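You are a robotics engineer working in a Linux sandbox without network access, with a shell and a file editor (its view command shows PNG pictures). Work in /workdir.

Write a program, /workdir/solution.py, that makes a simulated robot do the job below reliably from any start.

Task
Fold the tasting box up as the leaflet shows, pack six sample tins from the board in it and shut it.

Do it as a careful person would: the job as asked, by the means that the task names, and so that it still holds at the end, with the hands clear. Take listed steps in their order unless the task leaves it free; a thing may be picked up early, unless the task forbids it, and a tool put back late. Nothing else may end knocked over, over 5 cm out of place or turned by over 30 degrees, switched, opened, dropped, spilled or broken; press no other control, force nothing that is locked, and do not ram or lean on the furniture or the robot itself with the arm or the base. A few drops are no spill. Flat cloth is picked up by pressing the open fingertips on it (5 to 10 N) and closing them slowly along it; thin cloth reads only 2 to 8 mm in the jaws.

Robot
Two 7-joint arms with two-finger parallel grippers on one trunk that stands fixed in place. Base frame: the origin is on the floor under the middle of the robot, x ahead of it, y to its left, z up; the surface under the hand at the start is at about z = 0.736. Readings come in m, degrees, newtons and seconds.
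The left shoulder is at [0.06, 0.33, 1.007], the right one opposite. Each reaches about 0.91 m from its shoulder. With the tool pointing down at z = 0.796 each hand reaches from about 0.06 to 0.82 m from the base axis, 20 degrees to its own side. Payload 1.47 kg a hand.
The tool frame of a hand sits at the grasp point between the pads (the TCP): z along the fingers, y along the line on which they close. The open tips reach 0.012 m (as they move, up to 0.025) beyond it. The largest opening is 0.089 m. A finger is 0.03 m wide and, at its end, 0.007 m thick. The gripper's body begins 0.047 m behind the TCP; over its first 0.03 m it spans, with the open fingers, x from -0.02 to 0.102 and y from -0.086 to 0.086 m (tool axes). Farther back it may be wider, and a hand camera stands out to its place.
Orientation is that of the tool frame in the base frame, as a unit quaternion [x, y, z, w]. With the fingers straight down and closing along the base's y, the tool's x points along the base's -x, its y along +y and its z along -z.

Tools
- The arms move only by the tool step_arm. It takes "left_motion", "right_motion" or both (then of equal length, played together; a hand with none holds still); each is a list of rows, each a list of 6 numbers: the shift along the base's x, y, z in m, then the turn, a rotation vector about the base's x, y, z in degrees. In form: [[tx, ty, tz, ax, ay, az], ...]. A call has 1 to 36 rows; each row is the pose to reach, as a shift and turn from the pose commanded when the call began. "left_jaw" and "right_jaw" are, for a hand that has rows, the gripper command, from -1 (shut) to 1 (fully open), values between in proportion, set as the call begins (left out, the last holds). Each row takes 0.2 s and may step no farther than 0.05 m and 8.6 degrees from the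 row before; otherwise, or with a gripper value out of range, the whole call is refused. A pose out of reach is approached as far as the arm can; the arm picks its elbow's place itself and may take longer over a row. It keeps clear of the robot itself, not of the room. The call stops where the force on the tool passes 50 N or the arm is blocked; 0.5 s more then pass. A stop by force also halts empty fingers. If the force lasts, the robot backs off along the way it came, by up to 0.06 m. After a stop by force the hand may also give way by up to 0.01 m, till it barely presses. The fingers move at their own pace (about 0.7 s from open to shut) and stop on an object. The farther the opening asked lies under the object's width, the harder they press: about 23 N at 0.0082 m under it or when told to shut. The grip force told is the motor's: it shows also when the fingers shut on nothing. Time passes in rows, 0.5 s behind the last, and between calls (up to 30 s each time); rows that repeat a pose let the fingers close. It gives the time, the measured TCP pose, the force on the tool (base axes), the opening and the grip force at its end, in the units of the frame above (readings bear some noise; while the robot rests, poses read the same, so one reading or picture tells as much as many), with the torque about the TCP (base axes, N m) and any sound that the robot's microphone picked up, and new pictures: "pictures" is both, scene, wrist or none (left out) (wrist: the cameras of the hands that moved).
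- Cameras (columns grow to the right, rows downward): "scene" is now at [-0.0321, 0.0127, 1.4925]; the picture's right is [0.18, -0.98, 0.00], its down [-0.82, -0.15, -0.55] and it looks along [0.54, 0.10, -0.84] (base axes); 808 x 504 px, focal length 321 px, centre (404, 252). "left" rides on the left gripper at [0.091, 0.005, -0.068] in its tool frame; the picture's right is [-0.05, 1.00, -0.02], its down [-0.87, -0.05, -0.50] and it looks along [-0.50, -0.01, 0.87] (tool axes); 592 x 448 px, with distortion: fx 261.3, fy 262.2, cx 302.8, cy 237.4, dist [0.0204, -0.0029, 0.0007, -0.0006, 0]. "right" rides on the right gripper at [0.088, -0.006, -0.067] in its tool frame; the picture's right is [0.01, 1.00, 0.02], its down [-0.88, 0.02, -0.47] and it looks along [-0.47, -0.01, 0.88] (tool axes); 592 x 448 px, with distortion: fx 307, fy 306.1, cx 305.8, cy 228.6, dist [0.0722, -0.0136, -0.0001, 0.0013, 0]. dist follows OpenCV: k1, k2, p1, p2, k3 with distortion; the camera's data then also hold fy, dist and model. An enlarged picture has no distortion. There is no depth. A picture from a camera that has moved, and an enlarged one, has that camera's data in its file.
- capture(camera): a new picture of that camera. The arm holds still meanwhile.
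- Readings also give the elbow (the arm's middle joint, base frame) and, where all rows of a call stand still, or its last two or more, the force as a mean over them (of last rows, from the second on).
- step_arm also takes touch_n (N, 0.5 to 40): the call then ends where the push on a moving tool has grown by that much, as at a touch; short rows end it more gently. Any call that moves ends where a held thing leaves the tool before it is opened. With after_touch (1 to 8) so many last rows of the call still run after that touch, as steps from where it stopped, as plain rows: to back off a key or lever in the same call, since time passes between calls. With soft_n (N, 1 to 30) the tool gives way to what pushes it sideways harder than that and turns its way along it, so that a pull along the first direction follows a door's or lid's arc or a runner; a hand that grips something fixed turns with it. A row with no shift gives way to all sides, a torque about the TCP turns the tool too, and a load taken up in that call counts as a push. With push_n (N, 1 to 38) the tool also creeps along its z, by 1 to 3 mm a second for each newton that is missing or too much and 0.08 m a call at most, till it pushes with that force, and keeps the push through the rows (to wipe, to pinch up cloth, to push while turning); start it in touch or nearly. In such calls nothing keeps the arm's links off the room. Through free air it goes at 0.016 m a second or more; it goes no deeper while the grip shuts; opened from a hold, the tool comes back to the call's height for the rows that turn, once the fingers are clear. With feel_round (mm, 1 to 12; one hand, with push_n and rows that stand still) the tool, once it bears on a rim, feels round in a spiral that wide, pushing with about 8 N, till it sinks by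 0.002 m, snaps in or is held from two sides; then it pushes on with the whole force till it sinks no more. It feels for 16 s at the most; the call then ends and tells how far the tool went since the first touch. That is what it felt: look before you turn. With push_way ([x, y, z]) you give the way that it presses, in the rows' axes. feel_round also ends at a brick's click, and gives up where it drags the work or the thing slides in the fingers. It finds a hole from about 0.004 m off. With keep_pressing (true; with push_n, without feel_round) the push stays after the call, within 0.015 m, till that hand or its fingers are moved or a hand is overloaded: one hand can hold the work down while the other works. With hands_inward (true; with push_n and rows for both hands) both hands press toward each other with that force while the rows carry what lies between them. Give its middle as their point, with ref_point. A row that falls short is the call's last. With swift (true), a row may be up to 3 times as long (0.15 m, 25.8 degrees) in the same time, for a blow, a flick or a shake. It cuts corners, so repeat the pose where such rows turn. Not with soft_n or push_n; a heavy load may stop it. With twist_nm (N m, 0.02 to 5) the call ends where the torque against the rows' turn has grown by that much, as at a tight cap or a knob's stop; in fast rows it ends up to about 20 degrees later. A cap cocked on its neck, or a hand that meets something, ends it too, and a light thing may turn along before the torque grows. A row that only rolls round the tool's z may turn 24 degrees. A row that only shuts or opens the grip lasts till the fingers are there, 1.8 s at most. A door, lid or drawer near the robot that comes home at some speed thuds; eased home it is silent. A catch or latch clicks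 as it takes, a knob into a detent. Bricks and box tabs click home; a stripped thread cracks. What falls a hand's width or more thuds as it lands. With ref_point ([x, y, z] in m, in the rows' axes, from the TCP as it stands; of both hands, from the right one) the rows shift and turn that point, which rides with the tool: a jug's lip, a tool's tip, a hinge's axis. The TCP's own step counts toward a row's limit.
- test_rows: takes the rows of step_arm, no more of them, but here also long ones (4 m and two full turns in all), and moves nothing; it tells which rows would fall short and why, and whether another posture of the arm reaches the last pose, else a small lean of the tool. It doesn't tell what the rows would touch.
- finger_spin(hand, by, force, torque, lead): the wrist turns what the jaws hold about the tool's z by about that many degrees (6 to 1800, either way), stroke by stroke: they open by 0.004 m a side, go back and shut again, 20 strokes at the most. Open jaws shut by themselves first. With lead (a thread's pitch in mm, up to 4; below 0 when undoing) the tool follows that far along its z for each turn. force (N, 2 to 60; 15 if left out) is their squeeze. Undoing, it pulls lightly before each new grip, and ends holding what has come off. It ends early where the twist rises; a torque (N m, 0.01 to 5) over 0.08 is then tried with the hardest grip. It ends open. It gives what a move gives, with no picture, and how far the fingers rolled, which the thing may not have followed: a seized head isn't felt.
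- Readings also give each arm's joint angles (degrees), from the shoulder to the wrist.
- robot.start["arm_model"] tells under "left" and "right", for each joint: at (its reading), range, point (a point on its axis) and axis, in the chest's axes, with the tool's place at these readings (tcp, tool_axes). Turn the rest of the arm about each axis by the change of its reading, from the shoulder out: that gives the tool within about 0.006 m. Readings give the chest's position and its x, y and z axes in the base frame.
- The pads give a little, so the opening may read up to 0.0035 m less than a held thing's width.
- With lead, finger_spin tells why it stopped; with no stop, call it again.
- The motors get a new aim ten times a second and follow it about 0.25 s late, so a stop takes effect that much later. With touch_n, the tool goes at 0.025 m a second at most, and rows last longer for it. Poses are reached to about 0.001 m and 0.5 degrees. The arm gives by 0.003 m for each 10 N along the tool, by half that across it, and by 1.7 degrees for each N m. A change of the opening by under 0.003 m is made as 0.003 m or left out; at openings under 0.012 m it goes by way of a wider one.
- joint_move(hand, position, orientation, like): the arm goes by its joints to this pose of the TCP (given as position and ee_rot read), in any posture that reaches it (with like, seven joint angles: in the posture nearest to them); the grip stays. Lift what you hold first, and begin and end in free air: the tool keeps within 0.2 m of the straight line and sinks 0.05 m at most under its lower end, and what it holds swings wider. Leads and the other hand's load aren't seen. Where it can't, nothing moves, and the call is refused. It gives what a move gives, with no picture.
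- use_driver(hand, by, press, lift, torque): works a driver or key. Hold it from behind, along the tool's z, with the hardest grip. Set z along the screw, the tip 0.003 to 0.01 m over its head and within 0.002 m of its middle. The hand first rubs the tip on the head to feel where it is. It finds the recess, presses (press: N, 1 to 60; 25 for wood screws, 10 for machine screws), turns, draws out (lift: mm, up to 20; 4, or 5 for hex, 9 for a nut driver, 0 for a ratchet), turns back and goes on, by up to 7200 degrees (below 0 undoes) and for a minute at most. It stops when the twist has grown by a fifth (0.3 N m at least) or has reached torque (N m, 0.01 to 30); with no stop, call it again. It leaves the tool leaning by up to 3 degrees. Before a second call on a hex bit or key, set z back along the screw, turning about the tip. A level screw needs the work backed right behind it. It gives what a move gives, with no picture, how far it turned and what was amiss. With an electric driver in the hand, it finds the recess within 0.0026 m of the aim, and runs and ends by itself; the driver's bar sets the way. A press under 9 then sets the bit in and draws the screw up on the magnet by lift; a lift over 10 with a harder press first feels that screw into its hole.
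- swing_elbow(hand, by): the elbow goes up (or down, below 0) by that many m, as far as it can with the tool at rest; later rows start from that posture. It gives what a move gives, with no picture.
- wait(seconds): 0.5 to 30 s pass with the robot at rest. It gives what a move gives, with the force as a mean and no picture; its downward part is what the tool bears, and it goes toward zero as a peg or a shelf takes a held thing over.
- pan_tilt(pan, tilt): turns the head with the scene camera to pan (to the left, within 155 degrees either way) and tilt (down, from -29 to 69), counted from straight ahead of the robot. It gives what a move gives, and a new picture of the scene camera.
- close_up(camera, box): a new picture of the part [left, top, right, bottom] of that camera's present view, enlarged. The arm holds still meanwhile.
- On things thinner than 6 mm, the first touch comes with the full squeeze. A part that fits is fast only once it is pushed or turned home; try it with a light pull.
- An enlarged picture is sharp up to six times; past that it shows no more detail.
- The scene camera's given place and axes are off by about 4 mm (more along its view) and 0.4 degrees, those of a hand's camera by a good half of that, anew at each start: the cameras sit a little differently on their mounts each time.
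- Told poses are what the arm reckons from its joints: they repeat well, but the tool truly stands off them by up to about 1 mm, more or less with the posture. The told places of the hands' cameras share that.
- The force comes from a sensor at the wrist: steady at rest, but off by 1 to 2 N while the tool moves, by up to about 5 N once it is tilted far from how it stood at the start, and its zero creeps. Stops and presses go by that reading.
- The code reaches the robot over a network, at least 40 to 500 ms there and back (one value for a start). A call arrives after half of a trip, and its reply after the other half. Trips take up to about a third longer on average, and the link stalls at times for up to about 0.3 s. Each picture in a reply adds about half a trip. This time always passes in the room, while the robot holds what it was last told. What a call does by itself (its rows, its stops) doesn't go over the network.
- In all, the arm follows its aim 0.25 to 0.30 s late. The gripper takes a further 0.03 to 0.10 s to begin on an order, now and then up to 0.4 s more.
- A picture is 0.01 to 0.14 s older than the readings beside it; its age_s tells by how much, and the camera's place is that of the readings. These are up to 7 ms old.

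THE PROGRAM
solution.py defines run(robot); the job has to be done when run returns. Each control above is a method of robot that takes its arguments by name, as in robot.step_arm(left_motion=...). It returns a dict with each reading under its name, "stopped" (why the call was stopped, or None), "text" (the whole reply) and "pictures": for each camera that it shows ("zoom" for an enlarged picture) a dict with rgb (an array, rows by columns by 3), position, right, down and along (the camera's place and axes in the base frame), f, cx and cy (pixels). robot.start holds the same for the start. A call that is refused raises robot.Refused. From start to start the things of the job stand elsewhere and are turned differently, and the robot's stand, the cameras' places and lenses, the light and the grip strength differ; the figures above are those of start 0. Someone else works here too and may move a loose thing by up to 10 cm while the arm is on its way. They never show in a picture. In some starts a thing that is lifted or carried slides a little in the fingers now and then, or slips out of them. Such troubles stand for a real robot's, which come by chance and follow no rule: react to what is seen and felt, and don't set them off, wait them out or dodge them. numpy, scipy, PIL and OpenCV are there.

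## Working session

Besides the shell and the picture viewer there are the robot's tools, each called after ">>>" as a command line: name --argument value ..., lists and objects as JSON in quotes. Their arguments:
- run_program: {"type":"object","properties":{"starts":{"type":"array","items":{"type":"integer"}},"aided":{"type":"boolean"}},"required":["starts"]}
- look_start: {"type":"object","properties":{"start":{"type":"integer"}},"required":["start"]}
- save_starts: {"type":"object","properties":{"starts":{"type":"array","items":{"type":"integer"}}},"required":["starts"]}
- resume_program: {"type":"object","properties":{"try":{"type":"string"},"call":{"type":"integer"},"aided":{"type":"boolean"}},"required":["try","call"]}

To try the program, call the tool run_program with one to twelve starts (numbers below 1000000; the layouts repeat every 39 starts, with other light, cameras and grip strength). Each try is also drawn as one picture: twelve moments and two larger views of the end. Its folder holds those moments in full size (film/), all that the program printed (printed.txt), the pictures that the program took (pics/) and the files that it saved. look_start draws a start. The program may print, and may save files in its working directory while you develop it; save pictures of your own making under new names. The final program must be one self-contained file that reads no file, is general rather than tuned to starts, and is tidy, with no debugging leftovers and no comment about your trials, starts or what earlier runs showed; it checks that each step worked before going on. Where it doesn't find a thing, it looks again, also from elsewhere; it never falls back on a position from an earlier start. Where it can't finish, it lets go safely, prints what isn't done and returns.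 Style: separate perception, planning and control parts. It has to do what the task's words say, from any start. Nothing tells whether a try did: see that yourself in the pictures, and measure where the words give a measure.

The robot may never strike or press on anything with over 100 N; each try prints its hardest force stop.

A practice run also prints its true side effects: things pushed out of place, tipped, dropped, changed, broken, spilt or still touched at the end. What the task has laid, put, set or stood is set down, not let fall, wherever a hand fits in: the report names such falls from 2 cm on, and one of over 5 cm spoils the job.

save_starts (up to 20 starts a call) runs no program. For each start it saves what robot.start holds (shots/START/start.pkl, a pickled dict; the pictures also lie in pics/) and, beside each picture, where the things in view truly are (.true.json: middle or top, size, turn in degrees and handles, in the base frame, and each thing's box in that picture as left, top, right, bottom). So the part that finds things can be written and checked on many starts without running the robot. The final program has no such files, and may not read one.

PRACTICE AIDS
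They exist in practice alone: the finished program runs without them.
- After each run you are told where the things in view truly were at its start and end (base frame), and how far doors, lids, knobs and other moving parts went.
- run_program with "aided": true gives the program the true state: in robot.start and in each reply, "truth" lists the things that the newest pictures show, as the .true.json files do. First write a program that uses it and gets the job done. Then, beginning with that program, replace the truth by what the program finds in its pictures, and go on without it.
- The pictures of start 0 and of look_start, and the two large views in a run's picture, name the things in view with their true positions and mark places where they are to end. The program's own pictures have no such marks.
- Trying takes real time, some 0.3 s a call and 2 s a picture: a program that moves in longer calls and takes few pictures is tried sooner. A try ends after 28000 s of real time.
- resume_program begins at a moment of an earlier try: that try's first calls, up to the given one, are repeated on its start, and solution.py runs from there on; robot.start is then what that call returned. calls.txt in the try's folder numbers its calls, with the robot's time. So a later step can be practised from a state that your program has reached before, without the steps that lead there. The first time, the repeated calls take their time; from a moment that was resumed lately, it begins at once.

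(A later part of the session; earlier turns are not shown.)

```bash
cd /workdir && cat src/e_job.py dev/spy.py dev/build.sh
```

```text
# ======================================================================================
# Control: the job
# ======================================================================================

class Job:
    """The steps of the job. The box lies with its lid to the left, and its front toward the tins."""

    PARKS = {1: (320, 560, 1045), -1: (330, -400, 1045)}
    GAZES = ((18, 53), (0, 48), (35, 58))

    def __init__(self, robot):
        self.robot, self.rig = robot, Rig(robot)
        self.left, self.right = self.rig.arms
        self.eyes = Eyes(robot, self.rig.solids)
        self.box = Box((500, 150, 738), 90)
        self.gaze = self.holding = None

    # ---- moving in the box frame

    def go(self, arm, *way, **options):
        """Move through poses of the box frame; a stop on the way is a failure unless a touch was sought."""
        stopped = arm.go(*[self.box.pose(pose) for pose in way], **options)["stopped"]
        if stopped and "touch_n" not in options:
            raise Failure(f"the {arm.name} hand was stopped: {stopped}")
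        return stopped

    def hover(self, arm, pose, gap=None, height=105):
        arm.travel(self.box.pose(pose), self.box.level + height, gap)

    def approach(self, arm, pose, gap, height=105):
        """Come down on a pose from above, after a last look at the box."""
        self.hover(arm, pose, gap, height)
        self.relocate(strictly=self.holding is None)
        self.go(arm, raised(pose, 14), raised(pose, 4), pose, step=30)

    def grip(self, arm, gap):
        arm.go(arm.aim, gap=gap)

    def force(self, arm):
        return arm.force @ self.box.R

    def stand_by(self, arm):
        if self.holding and self.holding[0] is arm:
            self.holding = None
        self.hover(arm, standby_pose(arm.side))

    def hold(self, arm, u, v, lean=35, force=28):
        """Pin the card to the table with shut fingers."""
        if self.holding != (arm, u, v):
            self.stand_by(self.rig.other(arm))
            self.holding = None
            self.approach(arm, hold_pose(arm.side, u, v, lean), 0)
            arm.go(*[arm.aim] * 5, push_n=force, soft_n=1, keep_pressing=True, push_way=[0, 0, -1])
            arm.aim, self.holding = arm.pose, (arm, u, v)
            self.relocate()

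    def let_go(self):
        """Open what is pinched and lift both hands off."""
        for arm in self.rig.arms:
            if 1.5 < arm.gap < 20:
                self.grip(arm, arm.gap + 20)
            arm.rise(self.box.level + 125)
        self.holding = None

    def park(self):
        self.let_go()
        for arm in self.rig.arms:
            goal = Pose(np.array(self.PARKS[arm.side], float), attitude(U))
            if np.linalg.norm(goal.p - arm.aim.p) > 10:
                arm.travel(goal, self.box.level + 170, 0)

    # ---- looking

    def survey(self):
        """With the hands out of the way, map the table and find the box on it."""
        self.park()
        for gaze in self.GAZES:
            if gaze != self.gaze:
                self.robot.pan_tilt(pan=gaze[0], tilt=gaze[1])
                self.gaze = gaze
            try:
                self.box = self.eyes.survey(self.box)
                return
            except Failure as trouble:
                print(f"{trouble}; looking again")
        raise Failure("the box was not found")

    def relocate(self, strictly=False):
        """Follow the box's small shifts. Where no hand holds it, it must still be there."""
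        found = self.eyes.track(self.box)
        if found is None and strictly:
            raise Failure("the box is not where it was")
        self.box = found or self.box

    def check_raised(self, name, least):
        angle = self.eyes.fold_angle(self.box, name, range(0, 111, 5))
        self.box = self.box.bent({name: angle})
        if angle < least:
            raise Failure(f"the {name} stands at only {angle} degrees")

    def feel_table(self):
        """Find the table's height by a touch on the blank."""
        arm = self.right
        self.survey()
        pose = drag_pose(self.box, Grip(-1, (0, 0), 33))
        self.approach(arm, raised(pose, 28), 0)
        if not self.go(arm, raised(pose, -25), touch_n=5):
            raise Failure("the table was not felt")
        arm.go(*[arm.aim] * 5, push_n=6, push_way=[0, 0, -1])
        arm.aim = arm.pose
        self.box = self.box.at(self.box.origin + Z * (arm.pose.p - self.box.pose(pose).p)[2], self.box.yaw)

    def calibrate(self):
        """Look at the blank with all cameras, those of the hands from two opposite sides."""
        self.make_room(TRAY_WORK)
        views = [self.eyes.outline(self.box).view]
        for arm, u, way in ((self.left, 110, U), (self.right, -120, V)):
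            for camera in (-way, way):
                self.hover(arm, placed(u * U + 30 * camera + 150 * Z, attitude(camera)), OPEN)
                self.rig.wait(0.5)
                views.append(self.eyes.view(arm.name))
            self.stand_by(arm)
        before = self.box
        self.relocate(strictly=True)
        if np.linalg.norm(self.box.origin - before.origin) > 2:
            raise Failure("the blank was moved")
        self.box = self.eyes.calibrate(before, views)

    # ---- placing the box

    def make_room(self, needs):
        """Bring the box to where both hands can work on it."""
        for _ in range(4):
            self.survey()
            goal = better_place(self.box, needs, self.eyes.table)
            if goal is None:
                return
            if self.box.folds["inner wall"] == 90:
                self.carry(goal)
            else:
                self.drag(goal)
        raise Failure("the box did not get to where it can be worked on")

    def drag(self, goal):
        """Slide the blank under the fingertips of both hands."""
        flat = self.box.folds["left side"] < 10
        grips = {self.right: Grip(-1, (-45, -60) if flat else (0, 0), 33), self.left: Grip(1, (190, 50), 33)}
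        path = slide_path(self.box, goal, grips.values(), self.eyes.table)
        for arm, grip in grips.items():
            self.hover(arm, drag_pose(self.box, grip), 0)
        self.relocate(strictly=True)
        for way, step in (([(self.box, 14), (self.box, 4), (self.box, 0), (self.box, -3)], 30), ([(frame, -3) for frame in path], 14)):
            ways = {arm: [frame.pose(raised(drag_pose(frame, grip), z)) for frame, z in way] for arm, grip in grips.items()}
            if self.rig.move(ways, step=step)["stopped"]:
                raise Failure("the blank did not slide")

    def pinch_front(self, v):
        self.approach(self.right, pinch_pose(v), 30)
        self.grip(self.right, 0)
        if not 4 < self.right.gap < 14:
            raise Failure("the front wall is not between the fingers")
        self.holding = (self.right, -66, v)

    def carry(self, goal):
        """Slide the finished tray by its front wall."""
        path = slide_path(self.box, goal, [Grip(-1, (-66, 0), 0)], self.eyes.table)
        self.pinch_front(0)
        self.right.go(*[frame.pose(pinch_pose(0)) for frame in path], step=14)

    # ---- folding

    def lift_edge(self, arm, flap, top):
        """Press a finger pad on the cut edge of a flat flap and take it up by friction."""
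        self.approach(arm, edge_pose(flap, 0, -5, 5.5), HOOK_GAP)
        arm.aim, unloaded = arm.pose, self.force(arm)
        self.go(arm, edge_pose(flap, 0, -5, -2), step=3)
        height = self.box.where(arm.pose)[2] - edge_pose(flap, 0, -5, 0).p[2] + 0.2
        self.go(arm, *[edge_pose(flap, 0, depth, height) for depth in (-5, -1, 2, 4, 6, 6)])
        depth = 6 + np.clip((14 - (self.force(arm) - unloaded) @ flap.out) / 2, -1, 5)
        self.go(arm, *[edge_pose(flap, angle, depth, height) for angle in (0, *sweep(0, top, 5))])
        if (self.force(arm) - unloaded) @ flap.out < 2:
            raise Failure("the flap slipped off the finger")

    def crease(self, name, flap, peak, dwell, pushed=None):
        """Lift a flap, and bend it so far over that it springs back to where it is wanted."""
        arm, top, pushed = self.left, lift_angle(flap), pushed or flap
        self.lift_edge(arm, flap, top)
        self.box = self.box.bent({name: top})
        self.relocate()
        self.go(arm, push_pose(flap, top, 10, -14), *bend_way(pushed, peak))
        if dwell:
            self.rig.wait(dwell)
        self.go(arm, *ease_way(pushed, peak))
        self.box = self.box.bent({name: rest_angle(peak) + dwell})
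        self.stand_by(arm)
        self.relocate()
        self.check_raised(name, 45)

    def fold_side(self, sign):
        self.hold(self.right, -25, -45 * sign)
        self.crease(f"{SIDES[sign]} side", Flap(12, 86.5 * sign, sign * V, 48.2), 164, 5)

    def fold_ear(self, arm, sign, end):
        way = ear_way(sign, end)
        self.approach(arm, way[0], 0, 95)
        self.go(arm, *way[1:], angle=13)
        self.box = self.box.bent({f"{SIDES[sign]} {'back' if end > 0 else 'front'} ear": 88})

    def fold_back_ear(self, sign):
        self.hold(self.right, -25, 45)
        self.fold_ear(self.left, sign, 1)

    def fold_front_ear(self, sign):
        self.hold(self.left, 45, 0, force=33)
        self.fold_ear(self.right, sign, -1)
        self.relocate()
        self.go(self.right, *nudge_way(sign))

    def fold_front_wall(self):
        arm = self.right
        self.hold(self.left, 45, 0, force=33)
        self.lift_edge(arm, Flap(-119.5, 0, -U, 49), 52)
        self.box = self.box.bent({"front wall": 5, "rim": 22, "inner wall": 22})
        self.relocate()
        for way in front_up_way():
            self.go(arm, *way)
        self.box = self.box.bent({"front wall": 43, "rim": 9, "inner wall": 9})
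        arm.rise(arm.aim.p[2] + 35)
        self.stand_by(arm)
        self.check_raised("front wall", 25)

    def lock_front_wall(self):
        """Roll the inner wall over the ears, squeeze it home and press its tabs into their slots."""
        arm, clicks = self.right, self.rig.clicks
        self.hold(self.left, 45, 0, force=33)
        self.relocate()
        self.hover(arm, inner_pad_pose(-165, 112, 10, ROLL_GAP), ROLL_GAP)
        self.go(arm, roll_pose(30, 18, 15), step=25)
        for way in roll_ways():
            self.go(arm, *way)
        down = [inner_pad_pose(-32, z, lean, LOCK_GAP) for z, lean in ((34, 8), (24, 0), (6, 0))]
        arm.go(*[self.box.pose(pose) for pose in down], step=6, gap=LOCK_GAP)
        arm.go(*[self.box.pose(inner_pad_pose(-59, 6, 0, 12))] * 6, step=4, gap=0)
        self.rig.wait(2)
        if arm.gap > 13:
            raise Failure("the inner wall did not go home")
        self.box = self.box.squared(["front wall", "rim", "inner wall", "left side", "right side", "left front ear", "right front ear"])
        self.grip(arm, LOCK_GAP)
        for v in (FRONT_V, 47, -47):
            arm.rise(self.box.level + 90)
            self.approach(arm, placed((-62, v, 55), attitude(-V)), 0, 90)
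            self.go(arm, *[placed((-62, v, 43), attitude(-V))] * 6, step=2)
            if self.rig.clicks >= clicks + 2:
                return
        raise Failure("the tabs did not click into their slots")

    def fold_wing(self, sign):
        self.hold(self.right, 150, -40 * sign, 26)
        self.crease(f"{SIDES[sign]} wing", Flap(197, 81.5 * sign, sign * V, 40.2), 162, 5)

    def fold_tuck(self):
        """The front flap is left standing out a little: its spring is what holds the lid shut."""
        self.hold(self.right, 150, 40, 26)
        self.crease("tuck", Flap(245, 25, U, 41), 134, 0, pushed=Flap(245, -25, U, 41))

    def raise_back_wall(self):
        """Lift the lid by a wing till a finger gets under it, then push the back wall upright."""
        arm = self.left
        self.holding = None
        self.pinch_front(-20)
        if self.box.folds["back wall"] < 15:
            self.approach(arm, wing_pose(0), 24)
            self.grip(arm, 0)
            self.go(arm, *[wing_pose(a) for a in (*sweep(0, 68, 7), *[68] * 10, *sweep(68, 30, 7))])
            self.grip(arm, 24)
            arm.go(arm.shifted(-45 * arm.aim.R[:, 2]))
            self.box = self.box.bent({"back wall": 25, "lid": 0})
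        way = lid_up_way(92)
        self.hover(arm, way[0], 0, 170)
        self.relocate()
        self.go(arm, *way, step=30)
        self.rig.wait(4)
        self.go(arm, *way[::-1], step=30)
        self.box = self.box.bent({"back wall": 43})
        self.stand_by(arm)
        self.check_raised("back wall", 30)
        self.let_go()

    # ---- packing

    def pack(self):
        for _ in range(14):
            self.stand_by(self.right)
            self.relocate(strictly=True)
            packed = self.eyes.tins(self.box, self.box.origin, 130)
            packed = [tin for tin in packed if min(np.linalg.norm(self.box.local(tin) - slot) for slot in SLOTS) < 10]
            if len(packed) == len(SLOTS):
                return
            tins = self.loose_tins(packed)
            tin = min(tins, key=lambda tin: np.linalg.norm(tin - self.box.origin))
            others = packed + [other for other in tins if other is not tin]
            slot = max(SLOTS, key=lambda slot: min([42] + [np.linalg.norm(self.box.local(other) - slot) for other in others]))
            if self.pick(tin, others):
                self.set_down(slot)
        raise Failure("the tins did not all get into the box")

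    def loose_tins(self, packed):
        """The tins that are still to be packed: beside the box if there are any, else farther off."""
        for y in (self.box.origin[1] - 200, self.box.origin[1] + 300):
            tins = [tin for tin in self.eyes.tins(self.box, np.array([560, y]), np.array([280, 310]))
                    if all(np.linalg.norm(tin - other) > 20 for other in packed)]
            if tins:
                return tins
        raise Failure(f"only {len(packed)} tins were found")

    def pick(self, tin, others):
        arm, R = self.right, tin_attitude(tin, others)
        arm.travel(tin_pose(tin, R), self.box.level + 115, 56)
        level = tin[2] + TIN_HEIGHT
        rings = find_rings(self.eyes.view(arm.name), tin[:2] - 36, tin[:2] + 36, level)
        if not rings:
            return False
        pose = tin_pose(np.append(rings[0], tin[2]), R)
        if not arm.go(raised(pose, 26), step=30)["stopped"] and not arm.go(pose, touch_n=8)["stopped"]:
            self.grip(arm, 0)
            if arm.gap > 28:
                return True
        self.grip(arm, 56)
        return False

    def set_down(self, slot):
        arm, pose = self.right, tin_pose(slot, attitude(-U - V))
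        arm.rise(self.box.level + 92)
        above = Pose(np.array([*pose.p[:2], 92]), pose.R)
        arm.go(*arm.swing(self.box.pose(above)), step=35)
        if arm.gap < 28:
            return
        self.relocate()
        arm.go(self.box.pose(above), self.box.pose(raised(pose, 10)), step=25)
        self.go(arm, raised(pose, -1.5), touch_n=4)
        self.grip(arm, arm.gap + 8)

    # ---- shutting

    def shut(self):
        """The left hand swings the lid down while the right one steers its front flap in."""
        left, right = self.left, self.right
        self.approach(right, front_tip_pose(-68, 52), 0)
        self.go(right, front_tip_pose(-68, 44), step=4)
        self.holding = (right, -68, 0)
        way = lid_up_way(90)
        self.hover(left, way[0], 0, 170)
        self.relocate()
        self.go(left, *way, step=30)
        self.go(left, lid_pose(90, 12, 65), *[lid_pose(90, a, 62 + a / 5, 49 - 0.27 * a) for a in sweep(15, 54, 6)], step=15)
        left.go(*[left.aim] * 3, gap=STRADDLE_GAP)
        self.go(left, straddle_pose(52, 6), straddle_pose(58, 4), straddle_pose(58), step=12)
        self.box = self.box.bent({"back wall": 89, "lid": 58})
        self.go(right, front_tip_pose(-70, 56), front_tip_pose(-105, 60), front_tip_pose(-100, 118), tuck_pose(58, 30), step=15)
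        self.go(right, *[tuck_pose(58, tuck) for tuck in sweep(40, 112, 10)])
        steps = [(61, 112), (64, 112), (67, 112), (70, 113), (72, 113), (74, 113), (76, 111), (78, 108)]
        self.rig.move({left: [self.box.pose(straddle_pose(lid)) for lid, _ in steps],
                       right: [self.box.pose(tuck_pose(lid, tuck)) for lid, tuck in steps]})
        self.go(right, front_tip_pose(-75, 58), front_tip_pose(-110, 62), step=10)
        self.go(left, *[straddle_pose(lid) for lid in sweep(80, 96, 2)])
        self.rig.wait(4)
        left.go(left.shifted(55 * Z), step=5)
        self.box = self.box.bent({"back wall": 88, "lid": 92, "tuck": 88})
        self.park()
        self.rig.wait(3)
        self.check_raised("lid", 85)

    # ---- the whole

    def attempt(self, needs, step, *args):
        """Do a step; where it fails, free the hands, see to the box's place and try again."""
        for tries_left in (3, 2, 1, 0):
            try:
                if tries_left < 3 and needs:
                    self.make_room(needs)
                return step(*args)
            except Failure as trouble:
                if not tries_left:
                    raise
                print(f"{trouble}; trying again")

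    def steps(self):
        """The job's parts, each with its steps and the room that these need."""
        tray = [(None, self.feel_table), (None, self.calibrate),
                *[(TRAY_WORK, self.fold_side, sign) for sign in (1, -1)],
                *[(TRAY_WORK, self.fold_back_ear, sign) for sign in (-1, 1)],
                *[(TRAY_WORK, self.fold_front_ear, sign) for sign in (1, -1)],
                (TRAY_WORK, self.fold_front_wall), (TRAY_WORK, self.lock_front_wall)]
        lid = [(None, self.make_room, LID_WORK), *[(LID_WORK, self.fold_wing, sign) for sign in (1, -1)],
               (LID_WORK, self.fold_tuck), (LID_WORK, self.raise_back_wall)]
        return {"folding the box": tray + lid, "packing the tins": [(LID_WORK, self.pack)],
                "shutting the lid": [(LID_WORK, self.shut)]}


def run(robot):
    job = Job(robot)
    parts = job.steps()
    try:
        for part, steps in list(parts.items()):
            for step in steps:
                job.attempt(*step)
            del parts[part]
        print("The box is folded, packed and shut.")
    except (Failure, robot.Refused) as trouble:
        print(f"Gave up: {trouble}. Not done: {', '.join(parts)}.")
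        job.let_go()


# ---------------- dev only
import pickle,time,traceback
np.set_printoptions(suppress=True,precision=1,linewidth=170)
SHORT={'left side':'Ls','right side':'Rs','left front ear':'Lfe','right front ear':'Rfe','left back ear':'Lbe','right back ear':'Rbe','front wall':'fw','wall top':'top','inner wall':'in','back wall':'bw','lid':'lid','left lid wing':'Lw','right lid wing':'Rw','lid flap':'tuck'}
def fmt(a): return '['+' '.join('%.1f'%x for x in a)+']'
class Spy:
    def __init__(s,robot):
        s._r=robot; s.truth={}; s.shown={}; s.clock=0; s.Refused=robot.Refused; s.n=FIRST; s.job=None; s.f=open('log.txt','w')
        s.start=robot.start
        if 'left_position' not in s.start: s.start=robot.wait(seconds=0.5); s.n+=1
        s._take(s.start); globals()['SPY']=s
    def _take(s,r):
        s.clock=r.get('clock',s.clock)
        for t in r.get('truth') or []: s.truth[t['name'].replace('tasting box ','')]=t
        return r
    def __getattr__(s,name):
        f=getattr(s._r,name)
        def g(**k):
            r=s._take(f(**k)); s.n+=1
            if name in('step_arm','wait'):
                extra=[l for l in r['text'].split('\n') if not l.startswith(('left_','right_','clock','chest','head','left joints','right joints','stops so far'))]
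                out=[]
                for n in('left','right'):
                    if n+'_motion' in k or (s.job.holding and s.job.holding[0].name==n) or (name=='wait' and s.job.holding):
                        b=s.job.box; R=Rotation.from_quat(r[n+'_ee_rot']).as_matrix(); gap=r[n+'_finger_gap']*1000
                        out.append('%s%s F%s g%.0f'%(n[0].upper(),fmt(b.local(np.array(r[n+'_position'])*1000+R[:,2]*tip_reach(gap))),fmt(np.array(r[n+'_ft_force'])@b.R),gap))
                log(' ',*out,('> '+' | '.join(extra)[:200]) if extra else '')
            return r
        return g
def log(*a):
    ch=''
    for n,t in SPY.truth.items():
        if 'now' in t and abs(t['now']-SPY.shown.get(n,0))>0.7: SPY.shown[n]=t['now']; ch+=' %s=%.0f'%(SHORT.get(n,n),t['now'])
    print('%d %.0fs'%(SPY.n,SPY.clock),*a,ch,file=SPY.f,flush=True)
def err(b):
    t=SPY.truth.get('tasting box')
    return '' if not t or b is None else 'err'+fmt([*(b.origin-np.array([*t['centre'][:2],t['foot_top_z'][0]])*1000),wrap(b.yaw-t['yaw']-90)])
def spy_on(cls,name,after):
    f=getattr(cls,name)
    def g(s,*a,**k):
        r=f(s,*a,**k); after(s,r,*a); return r
    setattr(cls,name,g)
FITS=[]
def note_fit(s,r,box):
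    log('  fit',fmt([*r[0].origin[:2],r[0].yaw]),'q%.2f'%r[1],err(r[0]))
    FITS.append(dict(n=SPY.n,box=(box.origin,box.yaw,box.folds,box.loose),mount=s.view.mount.copy(),hiders=s.view.hiders,pos=s.view.picture['position'],cx=s.view.picture['cx']))
    pickle.dump(FITS,open('fits.pkl','wb'))
spy_on(Outline,'fit',note_fit)
spy_on(Eyes,'fold_angle',lambda s,r,box,name,a:log('  angle',name,r))
spy_on(Eyes,'calibrate',lambda s,r,*a:log('  calib',err(r),*[fmt(m*[1,1,1,10,10,10]) for m in s.mounts.values()]))
spy_on(Eyes,'tins',lambda s,r,box,*a:log('  tins',*[fmt(box.local(t)) for t in r]))
def run(robot):
    spy=Spy(robot); job=spy.job=Job(spy)
    steps=[s for p in job.steps().values() for s in p]; first=0
    if STATE:
        first,o,yaw,folds,loose,mounts,hold=STATE; job.box=Box(o,yaw,{**job.box.folds,**folds},loose); job.gaze=job.GAZES[0]
        for m,v in zip(job.eyes.mounts.values(),mounts): m[:]=v
        if hold: job.holding=(getattr(job,hold[0]),*hold[1:])
        job.eyes.table=Table(job.eyes.view('scene'),job.box.level)
    if 'tweak' in globals(): tweak(job)
    try:
        for i,step in list(enumerate(steps))[first:LAST]:
            b=job.box; h=job.holding
            print(repr((SPY.n,(i,b.origin.round(2).tolist(),round(float(b.yaw),2),{k:round(float(v),1) for k,v in b.folds.items() if v},b.loose,[m.round(3).tolist() for m in job.eyes.mounts.values()],h and (h[0].name,*h[1:])))),file=open('states.txt','a'),flush=True)
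            log('STEP',i,step[1].__name__,*[a for a in step[2:] if isinstance(a,int)])
            if RETRY or i<2: job.attempt(*step)
            else: step[1](*step[2:])
        print('done')
    except Exception as e:
        log('FAIL',traceback.format_exc()); print('FAIL',i,repr(e))
    log('END'); print(' '.join('%s=%.0f'%(SHORT.get(n,n),t['now']) for n,t in spy.truth.items() if 'now' in t))
    job.eyes.outline(job.box)
#!/bin/bash
# build.sh [last step] [retry 0/1] [run dir, first step]   |  build.sh final
cd /workdir; cat src/a_geometry.py src/b_perception.py src/c_planning.py src/c_ways.py src/d_control.py src/e_job.py > solution.py; cp solution.py dev/full.py
if [ "$1" != final ]; then
  st="(0,None)"; [ -n "$3" ] && st=$(grep "^([0-9]*, ($4," runs/$3*/states.txt | tail -1) && echo "resume $(ls -d runs/$3*) at call $(echo $st | cut -d, -f1 | tr -d '(')"
  echo -e "\n\nLAST=${1:-99}; RETRY=${2:-0}; FIRST,STATE=$st" >> solution.py; cat dev/spy.py >> solution.py
fi
python3 -m py_compile solution.py; date
```

```bash
cd /workdir && cat dev/job1.py dev/job2.py dev/t4.py
```

```text
class Job:
    HOOK = 34

    def __init__(self, robot):
        self.rig = Rig(robot)
        self.left, self.right = self.rig.arms
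        self.box = None

    def force(self, arm):
        return arm.force @ self.box.R

    def approach(self, arm, goal, gap, clear=105):
        arm.travel(goal, self.box.origin[2] + clear, gap)
        near = [Pose(goal.p + Z * z, goal.R) for z in (14, 4, 0)]
        if arm.go(*near, step=30)["stopped"]:
            raise Failure(f"the {arm.name} hand met something")

    def hold(self, arm, u, v, force=26):
        R = attitude(arm.side * V, arm.side * V, 25)
        self.approach(arm, self.box.pose((u, v, 3), R, lowest_spot(R, 0)), 0)
        arm.go(*[arm.aim] * 5, push_n=force, soft_n=1, keep_pressing=True, push_way=[0, 0, -1])
        arm.aim = arm.pose
        log('hold', self.box.where(arm.pose, lowest_spot(R, 0)), self.force(arm))
        self.locate()

    def lift_edge(self, arm, flap, top=45, preload=7):
        box, R = self.box, self.hook_attitude(arm, flap, 8)
        spot = pad_spot(R, flap.out, self.HOOK)
        outside = flap.crease + flap.out * (flap.length + 5)
        self.approach(arm, box.pose(outside + 4 * Z, R, spot), self.HOOK)
        arm.aim = arm.pose
        zero = self.force(arm)
        arm.go(box.pose(outside - 3.5 * Z, R, spot), step=3)
        level = box.where(arm.pose, spot)[2] + 0.2 - 1.5
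        log('seat', box.where(arm.pose, spot), self.force(arm) - zero)

        def at(angle, depth):
            return box.pose(flap.crease + (flap.length - depth) * flap.ray(angle) + level * flap.ray(angle + 90), R, spot)

        arm.go(at(0, -5), *[at(0, d) for d in sweep(-1, preload, 3)], *[at(a, preload) for a in sweep(0, top, 5)])
        log('lift', box.where(arm.pose, spot), self.force(arm) - zero)
        return (self.force(arm) - zero) @ flap.out > 2

    def hook_attitude(self, arm, flap, lean):
        camera = U if abs(flap.out @ V) > 0.5 else arm.side * V
        return attitude(camera, flap.out, lean)

    def push_pose(self, arm, flap, angle, lean, preload=0, overlap=10):
        R = self.hook_attitude(arm, flap, lean)
        point = (flap.crease + (flap.length - preload) * flap.ray(angle) + 1.5 * flap.ray(angle - 90)
                 - overlap * flap.ray(max(angle, 90 - lean)))
        return self.box.pose(point, R, pad_spot(R, flap.out, self.HOOK))

    def catch_way(self, arm, flap, last, lean=8):
        """From a lifted edge: let it sink, get the pad behind it and push it on to an angle."""
        at = lambda *a, **k: self.push_pose(arm, flap, *a, **k)
        way = [at(45, 10, -14), at(24, 16, -12), at(12, 16, -10), at(12, 16, -5), at(13, 16, 0), at(14, 16, 3)]
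        return way + [at(a, np.interp(a, [15, 50], [16, lean]), np.interp(a, [50, 90], [4, 0])) for a in sweep(19, last, 8)]

    def crease(self, arm, flap, peak, dwell):
        if not self.lift_edge(arm, flap):
            raise Failure('slip')
        self.locate()
        arm.go(*self.catch_way(arm, flap, peak))
        log('peak', self.force(arm))
        self.rig.wait(dwell)
        log('dwell', self.force(arm))
        arm.go(*[self.push_pose(arm, flap, a, 8, np.interp(a, [70, 110], [-14, 0])) for a in sweep(peak - 15, 70, 18)])
        log('rest', self.force(arm))
        self.locate()

    def fold_ears(self, arm, peak=163):
        out = arm.side * V
        R, spot, height = attitude(U, out, 10), np.array([0, 0, tip_reach(0)]), 26
        fingers = (finger_points(0) - spot) @ R.T

        def at(end, angle, radius=42, rise=0):
            ray, normal = (end * U * cos(a) - out * sin(a) for a in (angle, angle + 90))
            crease = 65.5 * end * U + 87.5 * out + (height + rise) * Z
            return self.box.pose(crease + radius * ray - normal * (1.5 + (fingers @ normal).max()), R, spot)

        for end in (1, -1):
            self.approach(arm, at(end, -48), 0, clear=90)
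            arm.go(*[at(end, a) for a in sweep(-30, peak, 13)], *[at(end, peak)] * 5)
            log('ear', self.force(arm))
            arm.go(*[at(end, a) for a in sweep(peak - 18, 76, 20)], at(end, 76, rise=40))
            log('rest')
        wall = lambda v, z: self.box.pose(v * out + z * Z, R, spot)
        reach = (fingers @ -out).max()
        arm.go(wall(115, 66), wall(115, 60), wall(115, 34), *[wall(v + reach, 34) for v in (100, 94, 90, 86, 86, 86, 100)])
        log('nudged')
        self.locate()

    def roll_front(self):
        arm, v = self.left, -46
        if not self.lift_edge(arm, Flap('inner wall', -119.5, v, -U, 52.5), top=52, preload=8):
            raise Failure('slip')
        self.locate()
        at = lambda v, *a: self.push_pose(arm, Flap('front wall', -69, v, -U, 98), *a)
        arm.go(at(v, 22, 10, -7), at(v, 16, 18, -19), at(10, 7, 18, -17), at(10, 7, 18, -6), at(10, 7, 18, 0), at(10, 7.5, 18, 3),
               *[at(10, a, np.interp(a, [20, 70], [18, 0]), 4) for a in sweep(9, 104, 6)])
        log('up', self.force(arm))
        arm.go(*[at(10, a, 0, 3) for a in sweep(92, 45, 12)], at(10, 45, 0, -18))
        log('rest')
        self.locate()
        self.roll_in()

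    def roll_in(self):
        arm, v, gap = self.left, 10, 52
        flap = Flap('front wall', -69, v, -U, 48.3)

        def at(wall, bend, lean):
            R = attitude(V, -U, lean)
            spot = pad_spot(R, U, gap)
            points = finger_points(gap)
            finger = (points[points[:, 1] * spot[1] > 0] - spot) @ R.T
            slope = max(wall + bend, 90 - lean)
            normal = flap.ray(slope + 90)
            edge = flap.crease + flap.length * flap.ray(wall) + 6.3 * flap.ray(wall + bend / 2) + 45 * flap.ray(wall + bend)
            overlap = np.interp(wall + bend, [70, 110], [18, 12])
            return self.box.pose(edge - overlap * flap.ray(slope) - normal * ((finger @ normal).max() - 1), R, spot)

        def point(u, z, lean, gap):
            R = attitude(V, -U, lean)
            return self.box.pose((u, v, z), R, pad_spot(R, U, gap))
        tell = lambda *a: log(*a, arm.gap, self.force(arm), self.box.where(arm.pose, [0, arm.gap / 2, tip_reach(arm.gap)]))
        arm.go(arm.shifted(Z * 35), point(-165, 112, 10, gap), at(30, 18, 15), gap=gap, step=25)
        arm.go(*[at(a, np.interp(a, [40, 60], [18, 35]), np.interp(a, [30, 85], [15, 42])) for a in sweep(36, 90, 7)])
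        tell('up')
        arm.go(*[at(90, a, 42) for a in sweep(42, 70, 8)])
        tell('70')
        arm.go(*[at(90, a, np.interp(a, [70, 110], [42, 20])) for a in sweep(76, 110, 8)])
        tell('110'); SPY.close_up(camera='left',box=[0,0,592,448])
        self.lock()

    def lock(self):
        arm, v = self.left, 10
        def point(u, z, lean, gap):
            R = attitude(V, -U, lean)
            return self.box.pose((u, v, z), R, pad_spot(R, U, gap))
        tell = lambda *a: log(*a, arm.gap, float(arm._read('gripper_force')), self.force(arm), self.box.where(arm.pose, [0, arm.gap / 2, tip_reach(arm.gap)]))
        arm.go(point(-32, 34, 8, 40), point(-32, 24, 0, 40), point(-32, 6, 0, 40), step=6, gap=40)
        tell('down')
        for g in (26, 0):
            arm.go(*[point(-71 + max(g, 12), 6, 0, max(g, 12))] * 3, gap=g)
            tell('gap')
        self.rig.wait(2); tell('w')
        SPY.close_up(camera='left',box=[0,0,592,448])
        if arm.gap > 13:
            for d in (3, 3):
                arm.go(arm.shifted(self.box.R @ (-d * U + Z))); tell('pull')
        arm.go(*[arm.aim] * 2, gap=40)
        log('open')
        arm.rise(self.box.origin[2] + 125)
        self.right.rise(self.box.origin[2] + 105)
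        log('free')
        shot(self, (-50, 0, 30), 130)
class Job:
    def __init__(self, robot):
        self.rig = Rig(robot)
        self.left, self.right = self.rig.arms
        self.box = None

    def force(self, arm):
        return arm.force @ self.box.R

    def level(self, height):
        return self.box.origin[2] + height

    def approach(self, arm, goal, gap, clear=105):
        arm.travel(goal, self.level(clear), gap)
        near = [Pose(goal.p + Z * z, goal.R) for z in (14, 4, 0)]
        if arm.go(*near, step=30)["stopped"]:
            raise Failure(f"the {arm.name} hand met something")

    def hold(self, arm, u, v, force=28):
        R = attitude(V if v > 0 else -V, arm.side * U, 35)
        self.approach(arm, self.box.pose((u, v, 3), R, lowest_spot(R, 0)), 0)
        arm.go(*[arm.aim] * 5, push_n=force, soft_n=1, keep_pressing=True, push_way=[0, 0, -1])
        arm.aim = arm.pose
        log('hold', self.box.where(arm.pose, lowest_spot(R, 0)), self.force(arm))
        self.locate()

    def hook_attitude(self, flap, lean):
        return attitude(U if abs(flap.out @ V) > 0.5 else -V, flap.out, lean)

    def lift_edge(self, arm, flap, top, preload=7, gap=34):
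        box, R = self.box, self.hook_attitude(flap, 8)
        spot = pad_spot(R, flap.out, gap)
        outside = flap.crease + flap.out * (flap.length + 5)
        self.approach(arm, box.pose(outside + 4 * Z, R, spot), gap)
        arm.aim = arm.pose
        zero = self.force(arm)
        arm.go(box.pose(outside - 3.5 * Z, R, spot), step=3)
        level = box.where(arm.pose, spot)[2] + 0.2 - 1.5
        log('seat', box.where(arm.pose, spot), self.force(arm) - zero)

        def at(angle, depth):
            return box.pose(flap.crease + (flap.length - depth) * flap.ray(angle) + level * flap.ray(angle + 90), R, spot)

        arm.go(at(0, -5), *[at(0, d) for d in sweep(-1, preload, 3)], *[at(a, preload) for a in sweep(0, top, 5)])
        log('lift', box.where(arm.pose, spot), self.force(arm) - zero)
        return (self.force(arm) - zero) @ flap.out > 2

    def push_pose(self, flap, angle, lean, preload=0, gap=34, overlap=10):
        R = self.hook_attitude(flap, lean)
        point = (flap.crease + (flap.length - preload) * flap.ray(angle) + 1.5 * flap.ray(angle - 90)
                 - overlap * flap.ray(max(angle, 90 - lean)))
        return self.box.pose(point, R, pad_spot(R, flap.out, gap))

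    def crease(self, arm, flap, peak=164, dwell=5, aside=0, skip=False):
        low = np.degrees(np.arcsin(10.2 / flap.length))
        top = 13 + (low + 6) / 0.57
        if not skip and not self.lift_edge(arm, flap, top):
            raise Failure('slip')
        self.locate()
        way = [self.push_pose(flap, top, 10, -14)]
        flap = Flap(flap.name, *(flap.crease + aside)[:2], flap.out, flap.length)
        at = lambda *a: self.push_pose(flap, *a)
        way += [at(2 * low, 16, -12), at(low, 16, -10), at(low, 16, -5), at(low + 1, 16, 0), at(low + 2, 16, 3)]
        arm.go(*way, *[at(a, np.interp(a, [15, 50, 120], [16, 8, 0]), np.interp(a, [50, 90], [4, 0])) for a in sweep(low + 7, peak, 8)])
        log('peak', self.force(arm))
        if dwell: self.rig.wait(dwell)
        end = 0.57 * (peak - 13) - 12
        arm.go(*[at(a, 0, np.interp(a, [end, end + 40], [-14, 0])) for a in sweep(peak - 15, end, 18)])
        log('rest', self.force(arm))
        self.locate()

    def carry(self, arm, goal):
        R = attitude(-V); spot = np.array([0, 0, tip_reach(10)]); at = (-66, 0, 16)
        self.approach(arm, self.box.pose(at, R, spot), 30)
        arm.go(arm.aim, gap=0)
        log('pinch', arm.gap)
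        a = self.box
        arm.go(*[Frame(a.origin + k * (goal.origin - a.origin), a.yaw + k * (goal.yaw - a.yaw)).pose(at, R, spot) for k in np.linspace(0, 1, 16)])
        arm.go(arm.aim, gap=30)
        self.locate(); log('carried')

    def pinch(self, arm):
        R = attitude(-V); spot = np.array([0, 0, tip_reach(10)]); at = (-66, -20, 16)
        self.approach(arm, self.box.pose(at, R, spot), 30)
        arm.go(arm.aim, gap=0)
        log('pinch', arm.gap); self.locate()

    def lid_pose(self, wall, lid, along, lean, off=0):
        R, spot = attitude(-V, U, lean), np.array([0, 0, tip_reach(0)])
        fingers = (finger_points(0) - spot) @ R.T
        flap = Flap('back wall', 69, 0, U, 48.3)
        slope = max(wall + lid, 90 - lean)
        normal = flap.ray(slope + 90)
        end = flap.crease + flap.length * flap.ray(wall) + 127.7 * flap.ray(wall + lid)
        return self.box.pose(end - (127.7 - along) * flap.ray(slope) - normal * ((fingers @ normal).max() + 1.5 + off), R, spot)

    def brace(self):
        arm = self.right
        R, spot = attitude(-V, -U, 45), np.array([0, 0, tip_reach(0)])
        reach = ((finger_points(0) - spot) @ R.T @ U).max()
        self.approach(arm, self.box.pose((-78 - reach, 0, 38), R, spot), 0)
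        arm.go(self.box.pose((-70.5 - reach, 0, 38), R, spot))

    def raise_lid(self):
        arm = self.left
        self.pinch(self.right)
        spot = np.array([0, 0, tip_reach(3)])
        R0 = turn(U, 5) @ attitude(-U, U, 45)
        hinge, grip = np.array([69, 0, 1.5]), np.array([178, 79.5, 21])
        at = lambda a: self.box.pose(hinge + turn(-V, a) @ (grip - hinge), turn(-V, a) @ R0, spot)
        self.approach(arm, at(0), 24)
        arm.go(arm.aim, gap=0); log('wing', arm.gap)
        arm.go(*[at(a) for a in sweep(0, 68, 7)], *[at(68)] * 8); log('up', self.force(arm))
        arm.go(*[at(a) for a in sweep(68, 30, 7)])
        arm.go(arm.aim, gap=24)
        arm.go(arm.shifted(-45 * arm.aim.R[:, 2])); log('free')
        self.locate()
        arm.travel(self.lid_pose(20, 0, 127, 45, 25), self.level(170), 0)
        arm.go(self.lid_pose(13, 0, 127, 45, 15), *[self.lid_pose(a, np.interp(a, [25, 45], [0, 10]), 105, 45) for a in sweep(13, 92, 7)], step=30)
        log('upright', self.force(arm))
        self.rig.wait(4)
        arm.go(*[self.lid_pose(a, np.interp(a, [50, 90], [0, 10]), 105, 45) for a in sweep(85, 40, 9)]); log('rest')

    def horn(self, u, z, lean):
        A = attitude(-V, -U, lean)
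        return self.box.pose((u, 0, z), A, [0, np.sign(A[:, 1] @ -U) * 6, tip_reach(0)])

    def shut(self):
        arm, R = self.left, self.right
        R.go(R.aim, gap=30)
        self.locate()
        self.approach(R, self.horn(-68, 52, 50), 0)
        R.go(self.horn(-68, 44, 50), step=4); log('horn', self.force(R))
        arm.go(*[self.lid_pose(a, np.interp(a, [50, 90], [0, 8]), 105, 45) for a in sweep(45, 90, 7)])
        arm.go(self.lid_pose(90, 12, 65, 45), step=15); log('slid', self.force(arm))
        for a0, a1 in ((15, 30), (36, 48), (54, 63)):
            arm.go(*[self.lid_pose(90, a, 62 + a / 5, np.interp(a, [15, 70], [45, 30])) for a in sweep(a0, a1, 6)]); log(a1, self.force(arm))
        shot(self, (0, 0, 40), 150)
        self.finish()

    def finish(self):
        L, R = self.left, self.right
        R.go(self.horn(-68, 44, 30), angle=4); log('turned', self.force(R))
        for t in (160, 166):
            L.go(self.lid_pose(90, t - 90, 75, 30), step=4); log(t, self.force(L), self.force(R))
        shot(self, (0, 0, 40), 150)
        R.go(self.horn(-70, 56, 40), self.horn(-110, 60, 45), step=10)
        for t in (174, 180, 184, 187):
            L.go(self.lid_pose(90, t - 90, 77, 30), step=4); log(t, self.force(L))
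            if self.force(L)[2] > 20: break
        self.rig.wait(8); log('dwell')
        L.go(L.shifted(30 * Z), step=3); log('eased'); shot(self, (0, 0, 40), 150)
        L.rise(self.level(190)); log('free')
        self.rig.wait(5); log('later'); shot(self, (0, 0, 40), 150)

    def pack(self):
        arm = self.right
        arm.go(arm.aim, gap=30)
        spots = [(u, v) for u in (29, -25) for v in (-51, 51, 0)]
        SPY.capture(camera='scene')
        tins = [np.array(c) * 1000 for c in ([0.51, -0.141, 0.759], [0.615, -0.201, 0.759], [0.614, -0.107, 0.759], [0.449, -0.199, 0.759], [0.524, -0.21, 0.759], [0.454, -0.116, 0.759])]
        spot = np.array([0, 0, tip_reach(38)])
        for tin, (u, v) in zip(tins, spots):
            def room(yaw):
                y = turn(Z, yaw) @ V
                return min(np.linalg.norm(tin + s * 32 * y - o) for s in (1, -1) for o in tins if o is not tin)
            yaw = max(range(-45, 136, 15), key=room)
            R = attitude(turn(Z, yaw) @ U)
            self.approach(arm, Pose(tin - 5 * Z - R @ spot, R), 54, clear=90)
            arm.go(arm.aim, gap=0)
            goal = self.box.pose((u, v, 3 + 5.5), attitude(U - V), spot)
            arm.travel(goal, self.level(90))
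            f = arm.force
            arm.go(Pose(goal.p + 6 * Z, goal.R), goal, step=25)
            log('set', arm.gap, arm.force - f)
            arm.go(arm.aim, gap=arm.gap + 7)
        arm.rise(self.level(100))
def tuck_pose(j,lid,tuck,lean=45):
    R,spot=attitude(-V,-U,lean),np.array([0,0,tip_reach(0)]); fingers=(finger_points(0)-spot)@R.T
    f=Flap('b',69,0,U,48.3); T=f.crease+48.3*Z+127.7*f.ray(90+lid); n=f.ray(180+lid+tuck)
    d=min(30,T[2]-64)
    return j.box.pose(T+d*f.ray(90+lid+tuck)-fingers[(fingers@n).argmax()]*(1,0,1)-1.5*n,R,spot)
def run(robot):
    j=aided_job(robot); L,R=j.left,j.right
    R.go(R.aim, gap=30); j.locate()
    j.approach(R, j.horn(-68, 52, 50), 0)
    R.go(j.horn(-68, 44, 50), step=4); log('horn', j.force(R))
    lid=lambda a:j.lid_pose(90, a, 62 + a / 5, np.interp(a, [15, 70], [45, 30]))
    L.go(*[j.lid_pose(a, np.interp(a, [50, 90], [0, 8]), 105, 45) for a in sweep(45, 90, 7)])
    L.go(j.lid_pose(90, 12, 65, 45), step=15); log('slid', j.force(L))
    L.go(*[lid(a) for a in sweep(15,54,6)]); log(54,j.force(L))
    def lid(a,off=0):
        lean=np.interp(a,[58,90],[40,25]); A=attitude(-V,U,lean); u=70.5+off-70*cos(lean)
        return j.box.pose((u,0,49.8+((69-u)*cos(a)+1.5)/sin(a)),A,pad_spot(A,-U,70))
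    L.go(L.aim,L.aim,L.aim,lid(52,6),lid(58,4),lid(58),gap=70,step=12); log(58,j.force(L),L.gap)
    R.go(j.horn(-70,56,50),j.horn(-105,60,50),j.horn(-100,112,45),tuck_pose(j,58,45),step=15); log('round',j.force(L))
    shot(j,(0,0,50),150)
    R.go(*[tuck_pose(j,58,a) for a in sweep(55,112,10)]); log('bent',j.force(L),j.force(R))
    plan=[(61,112),(64,112),(67,112),(70,112),(72,111),(74,110),(76,107),(77,104)]
    j.rig.move({L:[lid(a) for a,b in plan],R:[tuck_pose(j,a,b) for a,b in plan]}); log('in',j.force(L),j.force(R))
    shot(j,(0,0,50),150)
    R.go(j.horn(-75,58,45),j.horn(-110,62,45),step=10); log('off')
    for a in (82,87,90,93,96):
        L.go(lid(a),step=4); log(a,j.force(L))
    j.rig.wait(4); log('dwell')
    L.go(L.shifted(30 * Z), step=3); log('eased')
    L.rise(j.level(190)); log('free')
    j.rig.wait(10); log('later'); shot(j, (0, 0, 40), 150)
```

```bash
cd /workdir && ls runs | tail -8; cat runs/046_start0/log.txt | cut -c1-220
```

```text
041_start17
042_start17
043_start17
044_start17
045_start17
046_start0
046_start14
047_start0
0 0s STEP 0 feel_table 
1 2s   L[410.8 181.1 283.1] F[-0.0 0.5 0.2] g0  
2 5s   R[-549.5 170.9 282.3] F[0.1 0.1 0.2] g0  
5 7s   fit [471.3 216.3 -14.4] q0.84 err[-16.7 -0.7 2.0 -0.4] 
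6 11s   R[5.5 10.4 85.2] F[0.5 -0.2 0.8] g0  
7 11s   fit [474.3 215.8 -14.4] q1.00 err[-13.7 -1.2 2.0 -0.4] 
8 13s   R[4.1 11.6 38.3] F[-0.1 0.3 0.1] g0  
9 15s   R[4.6 11.6 9.5] F[-0.0 0.1 0.6] g0 > stopped in row 2 (right hand): the force on the tool changed by as much as was asked; the commanded pose now lies on the row's line, as far along as the tool got 
10 17s   R[4.9 12.1 9.3] F[-0.9 -2.5 6.6] g0  
10 17s STEP 1 calibrate 
11 19s   R[4.7 11.8 100.3] F[0.2 0.1 -0.1] g0  
12 20s   R[4.8 11.6 149.2] F[-0.1 0.3 -0.2] g0  
13 23s   R[13.6 -632.2 285.1] F[0.0 0.0 0.2] g0  
15 23s   fit [474.0 218.1 -14.5] q0.95 err[-15.0 -0.9 0.1 -0.5] 
16 27s   R[-40.5 -48.9 84.5] F[0.8 -0.1 -0.1] g0  
17 31s   L[202.1 52.3 85.4] F[-0.1 0.1 0.1] g0  
18 31s   fit [475.9 217.3 -14.6] q1.00 err[-13.1 -1.7 0.1 -0.6] 
19 33s   L[202.5 52.4 11.6] F[-2.1 -0.2 4.7] g0 R[-40.0 -47.6 11.4] F[-0.5 -1.0 3.8] g0  
20 41s   L[39.1 247.5 11.7] F[2.1 1.0 4.2] g0 R[-29.3 0.5 11.5] F[-2.5 0.8 5.4] g0  
21 45s   L[-54.0 158.4 9.1] F[1.0 2.0 5.6] g0 R[84.1 -49.8 11.4] F[-2.2 1.4 6.0] g0  
22 48s   L[-53.9 155.6 102.4] F[0.0 0.2 0.1] g0  
23 49s   R[86.6 -53.1 105.0] F[0.0 0.2 -0.1] g0  
24 50s   L[-54.4 155.5 147.3] F[-0.1 0.2 -0.2] g0  
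25 52s   L[-238.0 292.1 284.3] F[-0.4 0.3 0.0] g0  
26 53s   R[87.0 -52.8 149.5] F[-0.2 0.5 -0.2] g0  
27 56s   R[13.4 -633.6 285.1] F[0.1 -0.2 0.1] g0  
29 56s   fit [444.6 242.1 52.0] q0.98 err[-13.4 -1.9 0.1 -0.0] 
30 60s   R[-32.6 -60.0 84.6] F[0.4 0.2 -0.3] g0  
31 63s   L[199.2 42.1 83.7] F[0.5 -0.1 0.8] g0  
32 63s   fit [445.7 242.6 52.1] q0.94 err[-12.3 -1.4 0.1 0.1] 
33 66s   L[200.2 41.2 11.4] F[-2.3 2.3 8.2] g0 R[-31.6 -60.2 11.5] F[-0.7 -0.3 3.3] g0  
34 72s   L[122.8 69.7 8.8] F[2.7 -0.6 6.3] g0 R[-13.9 -138.7 11.2] F[-0.7 2.1 5.2] g0  
35 73s   L[120.1 71.4 102.3] F[-0.3 0.1 0.3] g0  
36 75s   R[-14.8 -139.2 104.8] F[0.0 -0.2 -0.3] g0  
37 76s   L[120.1 71.2 147.2] F[0.0 0.0 0.2] g0  
38 78s   L[172.5 294.2 284.8] F[-0.1 0.1 0.4] g0  
39 79s   R[-15.4 -139.6 149.3] F[0.2 0.0 -0.2] g0  
40 82s   R[-577.7 -302.5 285.1] F[-0.1 -0.1 0.0] g0  
42 82s   fit [461.6 198.9 73.8] q0.98 err[-13.4 -2.1 0.1 -0.2] 
44 86s   L[79.6 0.4 161.5] F[-0.1 0.2 0.3] g89  
45 87s   L[80.0 0.1 161.8] F[0.2 -0.1 0.3] g89 R[-610.9 -40.4 285.3] F[0.2 -0.0 -0.1] g0  
47 91s   L[139.7 1.2 162.9] F[0.2 -0.0 -0.3] g89  
48 92s   L[139.6 1.2 162.7] F[0.1 0.1 0.2] g89 R[-611.0 -40.5 285.3] F[0.2 -0.2 0.0] g0  
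50 94s   L[339.7 -40.0 142.8] F[0.2 -0.3 0.5] g89  
51 97s   R[-119.2 -30.6 162.7] F[-0.3 -1.1 0.4] g89  
52 98s   L[339.6 -39.0 142.0] F[-0.1 -0.1 0.3] g89 R[-119.7 -30.1 163.0] F[-0.1 -0.0 -0.3] g89  
54 101s   R[-119.8 29.8 162.9] F[0.3 -0.0 0.3] g89  
55 102s   L[339.7 -39.0 142.0] F[-0.3 -0.2 0.1] g89 R[-119.4 29.7 163.1] F[0.1 0.1 0.3] g89  
57 106s   R[-259.7 -19.9 142.2] F[-0.3 -0.1 0.3] g89  
58 106s   fit [461.6 198.9 73.8] q0.98 err[-13.4 -2.1 0.1 -0.2] 
58 106s   fit [461.6 198.9 73.8] q0.98 err[-13.4 -2.1 0.1 -0.2] 
58 106s   fit [473.3 206.0 74.1] q0.55 err[-1.7 5.0 0.1 0.1] 
58 106s   fit [472.9 193.1 73.9] q0.51 err[-2.1 -7.9 0.1 -0.1] 
58 106s   fit [475.6 198.1 74.0] q0.91 err[0.6 -2.9 0.1 0.0] 
58 106s   fit [474.3 200.3 74.1] q0.91 err[-0.7 -0.7 0.1 0.1] 
58 106s   calib err[-0.1 -1.6 0.1 0.0] [-0.8 -0.9 2.6 5.5 2.5 -2.9] [-1.5 -0.9 2.1 1.8 -0.7 0.1] [-0.7 0.1 -2.5 -0.3 -0.4 -0.1] 
58 106s STEP 2 fold_side 1 
59 107s   L[339.8 -39.5 142.5] F[0.1 -0.1 0.2] g89  
60 109s   R[-19.7 -45.1 86.0] F[0.2 -0.4 0.3] g0  
61 109s   fit [474.7 199.6 74.0] q0.96 err[-0.3 -1.4 0.1 -0.0] 
62 111s   R[-19.6 -45.1 7.1] F[0.1 -0.1 0.1] g0  
63 113s   R[-17.3 -46.4 4.6] F[-2.8 1.7 24.4] g0  
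64 113s   fit [476.5 201.6 74.0] q0.96 err[-0.5 -1.4 0.1 0.0] 
65 116s   L[10.7 124.6 80.9] F[0.3 0.4 0.0] g34  
66 116s   fit [476.6 200.6 73.8] q1.00 err[-0.4 -2.4 0.1 -0.2] 
67 118s   L[11.2 124.6 8.3] F[-0.0 -0.2 0.2] g34  
68 119s   L[10.8 122.3 3.7] F[-3.3 4.5 11.3] g34  
69 121s   L[12.2 116.3 3.5] F[-0.7 8.6 6.0] g36  
70 124s   L[12.9 105.3 29.1] F[1.9 12.7 3.6] g36   Ls=32
71 124s   fit [479.0 200.4 73.6] q1.00 err[0.0 -1.6 0.1 -0.4] 
72 131s   L[11.5 34.3 21.1] F[-2.1 10.2 17.5] g36   Lfe=-42 Ls=151 Lbe=-42
73 137s   L[11.7 33.1 17.4] F[-1.0 5.3 8.4] g35 R[-18.1 -46.3 4.5] F[-2.0 -0.7 28.0] g0   Lfe=-70 Ls=158 Lbe=-70
74 139s   L[12.1 88.4 51.3] F[-0.2 0.0 0.0] g34   Lfe=-38 Ls=92 Lbe=-38
75 140s   L[11.8 88.6 80.9] F[0.1 -0.3 0.2] g34  
76 143s   L[339.9 -39.4 129.0] F[-0.2 0.0 0.1] g34  
77 143s   fit [481.0 202.1 72.8] q0.88 err[0.0 -0.9 0.1 -0.2] 
78 143s   angle left side 95 
78 143s STEP 3 fold_side -1 
79 144s   L[339.9 -39.2 130.2] F[-0.1 -0.1 0.0] g34  
80 146s   R[-27.3 -38.2 61.1] F[0.3 -0.1 -0.2] g0  
81 148s   R[-19.2 44.2 85.9] F[0.3 0.3 0.3] g0  
82 148s   fit [476.9 199.3 72.6] q0.83 err[-0.1 -0.7 0.1 -0.4] 
83 151s   R[-19.3 44.8 6.5] F[0.2 -0.0 0.0] g0  
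84 152s   R[-17.5 43.9 4.5] F[-3.4 0.9 24.4] g0  
85 152s   fit [478.1 201.1 72.7] q0.87 err[0.1 -0.9 0.1 -0.3] 
86 156s   L[12.4 -122.9 80.5] F[0.1 -0.2 -0.1] g34  
88 158s   L[11.8 -122.7 7.3] F[0.1 -0.3 0.1] g34  
89 159s   L[12.1 -124.1 3.5] F[-0.9 -0.2 4.4] g34  
90 161s   L[12.8 -116.0 5.9] F[0.8 -7.4 -0.3] g36   Rs=2
91 164s   L[13.0 -103.1 35.1] F[0.8 -8.7 2.6] g36   Rs=41
93 170s   L[12.1 -41.0 24.9] F[-0.9 -5.7 13.9] g36   Rs=142 Rfe=-14 Rbe=-14
94 176s   L[12.2 -39.1 22.6] F[-0.6 -4.0 11.7] g36 R[-19.0 45.0 4.6] F[-3.5 1.4 27.5] g0   Rs=147 Rfe=-30 Rbe=-30
95 178s   L[12.1 -88.9 51.7] F[0.1 0.1 0.0] g34   Rs=86 Rfe=-13 Rbe=-13
96 179s   L[12.1 -89.7 80.4] F[0.0 0.0 0.1] g34  
97 182s   L[340.4 -40.6 129.8] F[-0.2 -0.2 0.3] g34  
98 182s   fit [477.6 201.9 72.8] q0.85 err[-0.4 -1.1 0.1 -0.2] 
99 182s   angle right side 85 
99 182s STEP 4 fold_back_ear -1 
100 185s   L[78.4 -132.2 72.1] F[-0.8 -0.6 0.1] g0  
101 185s   fit [477.2 200.7 72.9] q0.66 err[-0.8 -2.3 0.1 -0.1] 
102 188s   L[80.6 -131.7 26.2] F[-0.0 -0.3 0.2] g0  
103 194s   L[92.3 -51.1 66.0] F[-0.4 -0.3 -0.1] g0   fw=1 Rbe=53
103 194s STEP 5 fold_back_ear 1 
104 195s   L[92.7 -51.2 72.0] F[0.2 -0.2 0.3] g0  
105 196s   L[79.8 131.2 71.8] F[-0.1 -0.3 0.4] g0   Rs=84
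106 196s   fit [470.8 210.4 72.3] q0.26 err[18.8 32.4 0.1 10.3] 
107 199s   L[80.7 131.3 26.5] F[0.1 -0.1 0.2] g0  
108 205s   L[92.4 51.9 65.7] F[0.1 0.1 0.3] g0   Ls=85 Lbe=70
108 205s END 
```

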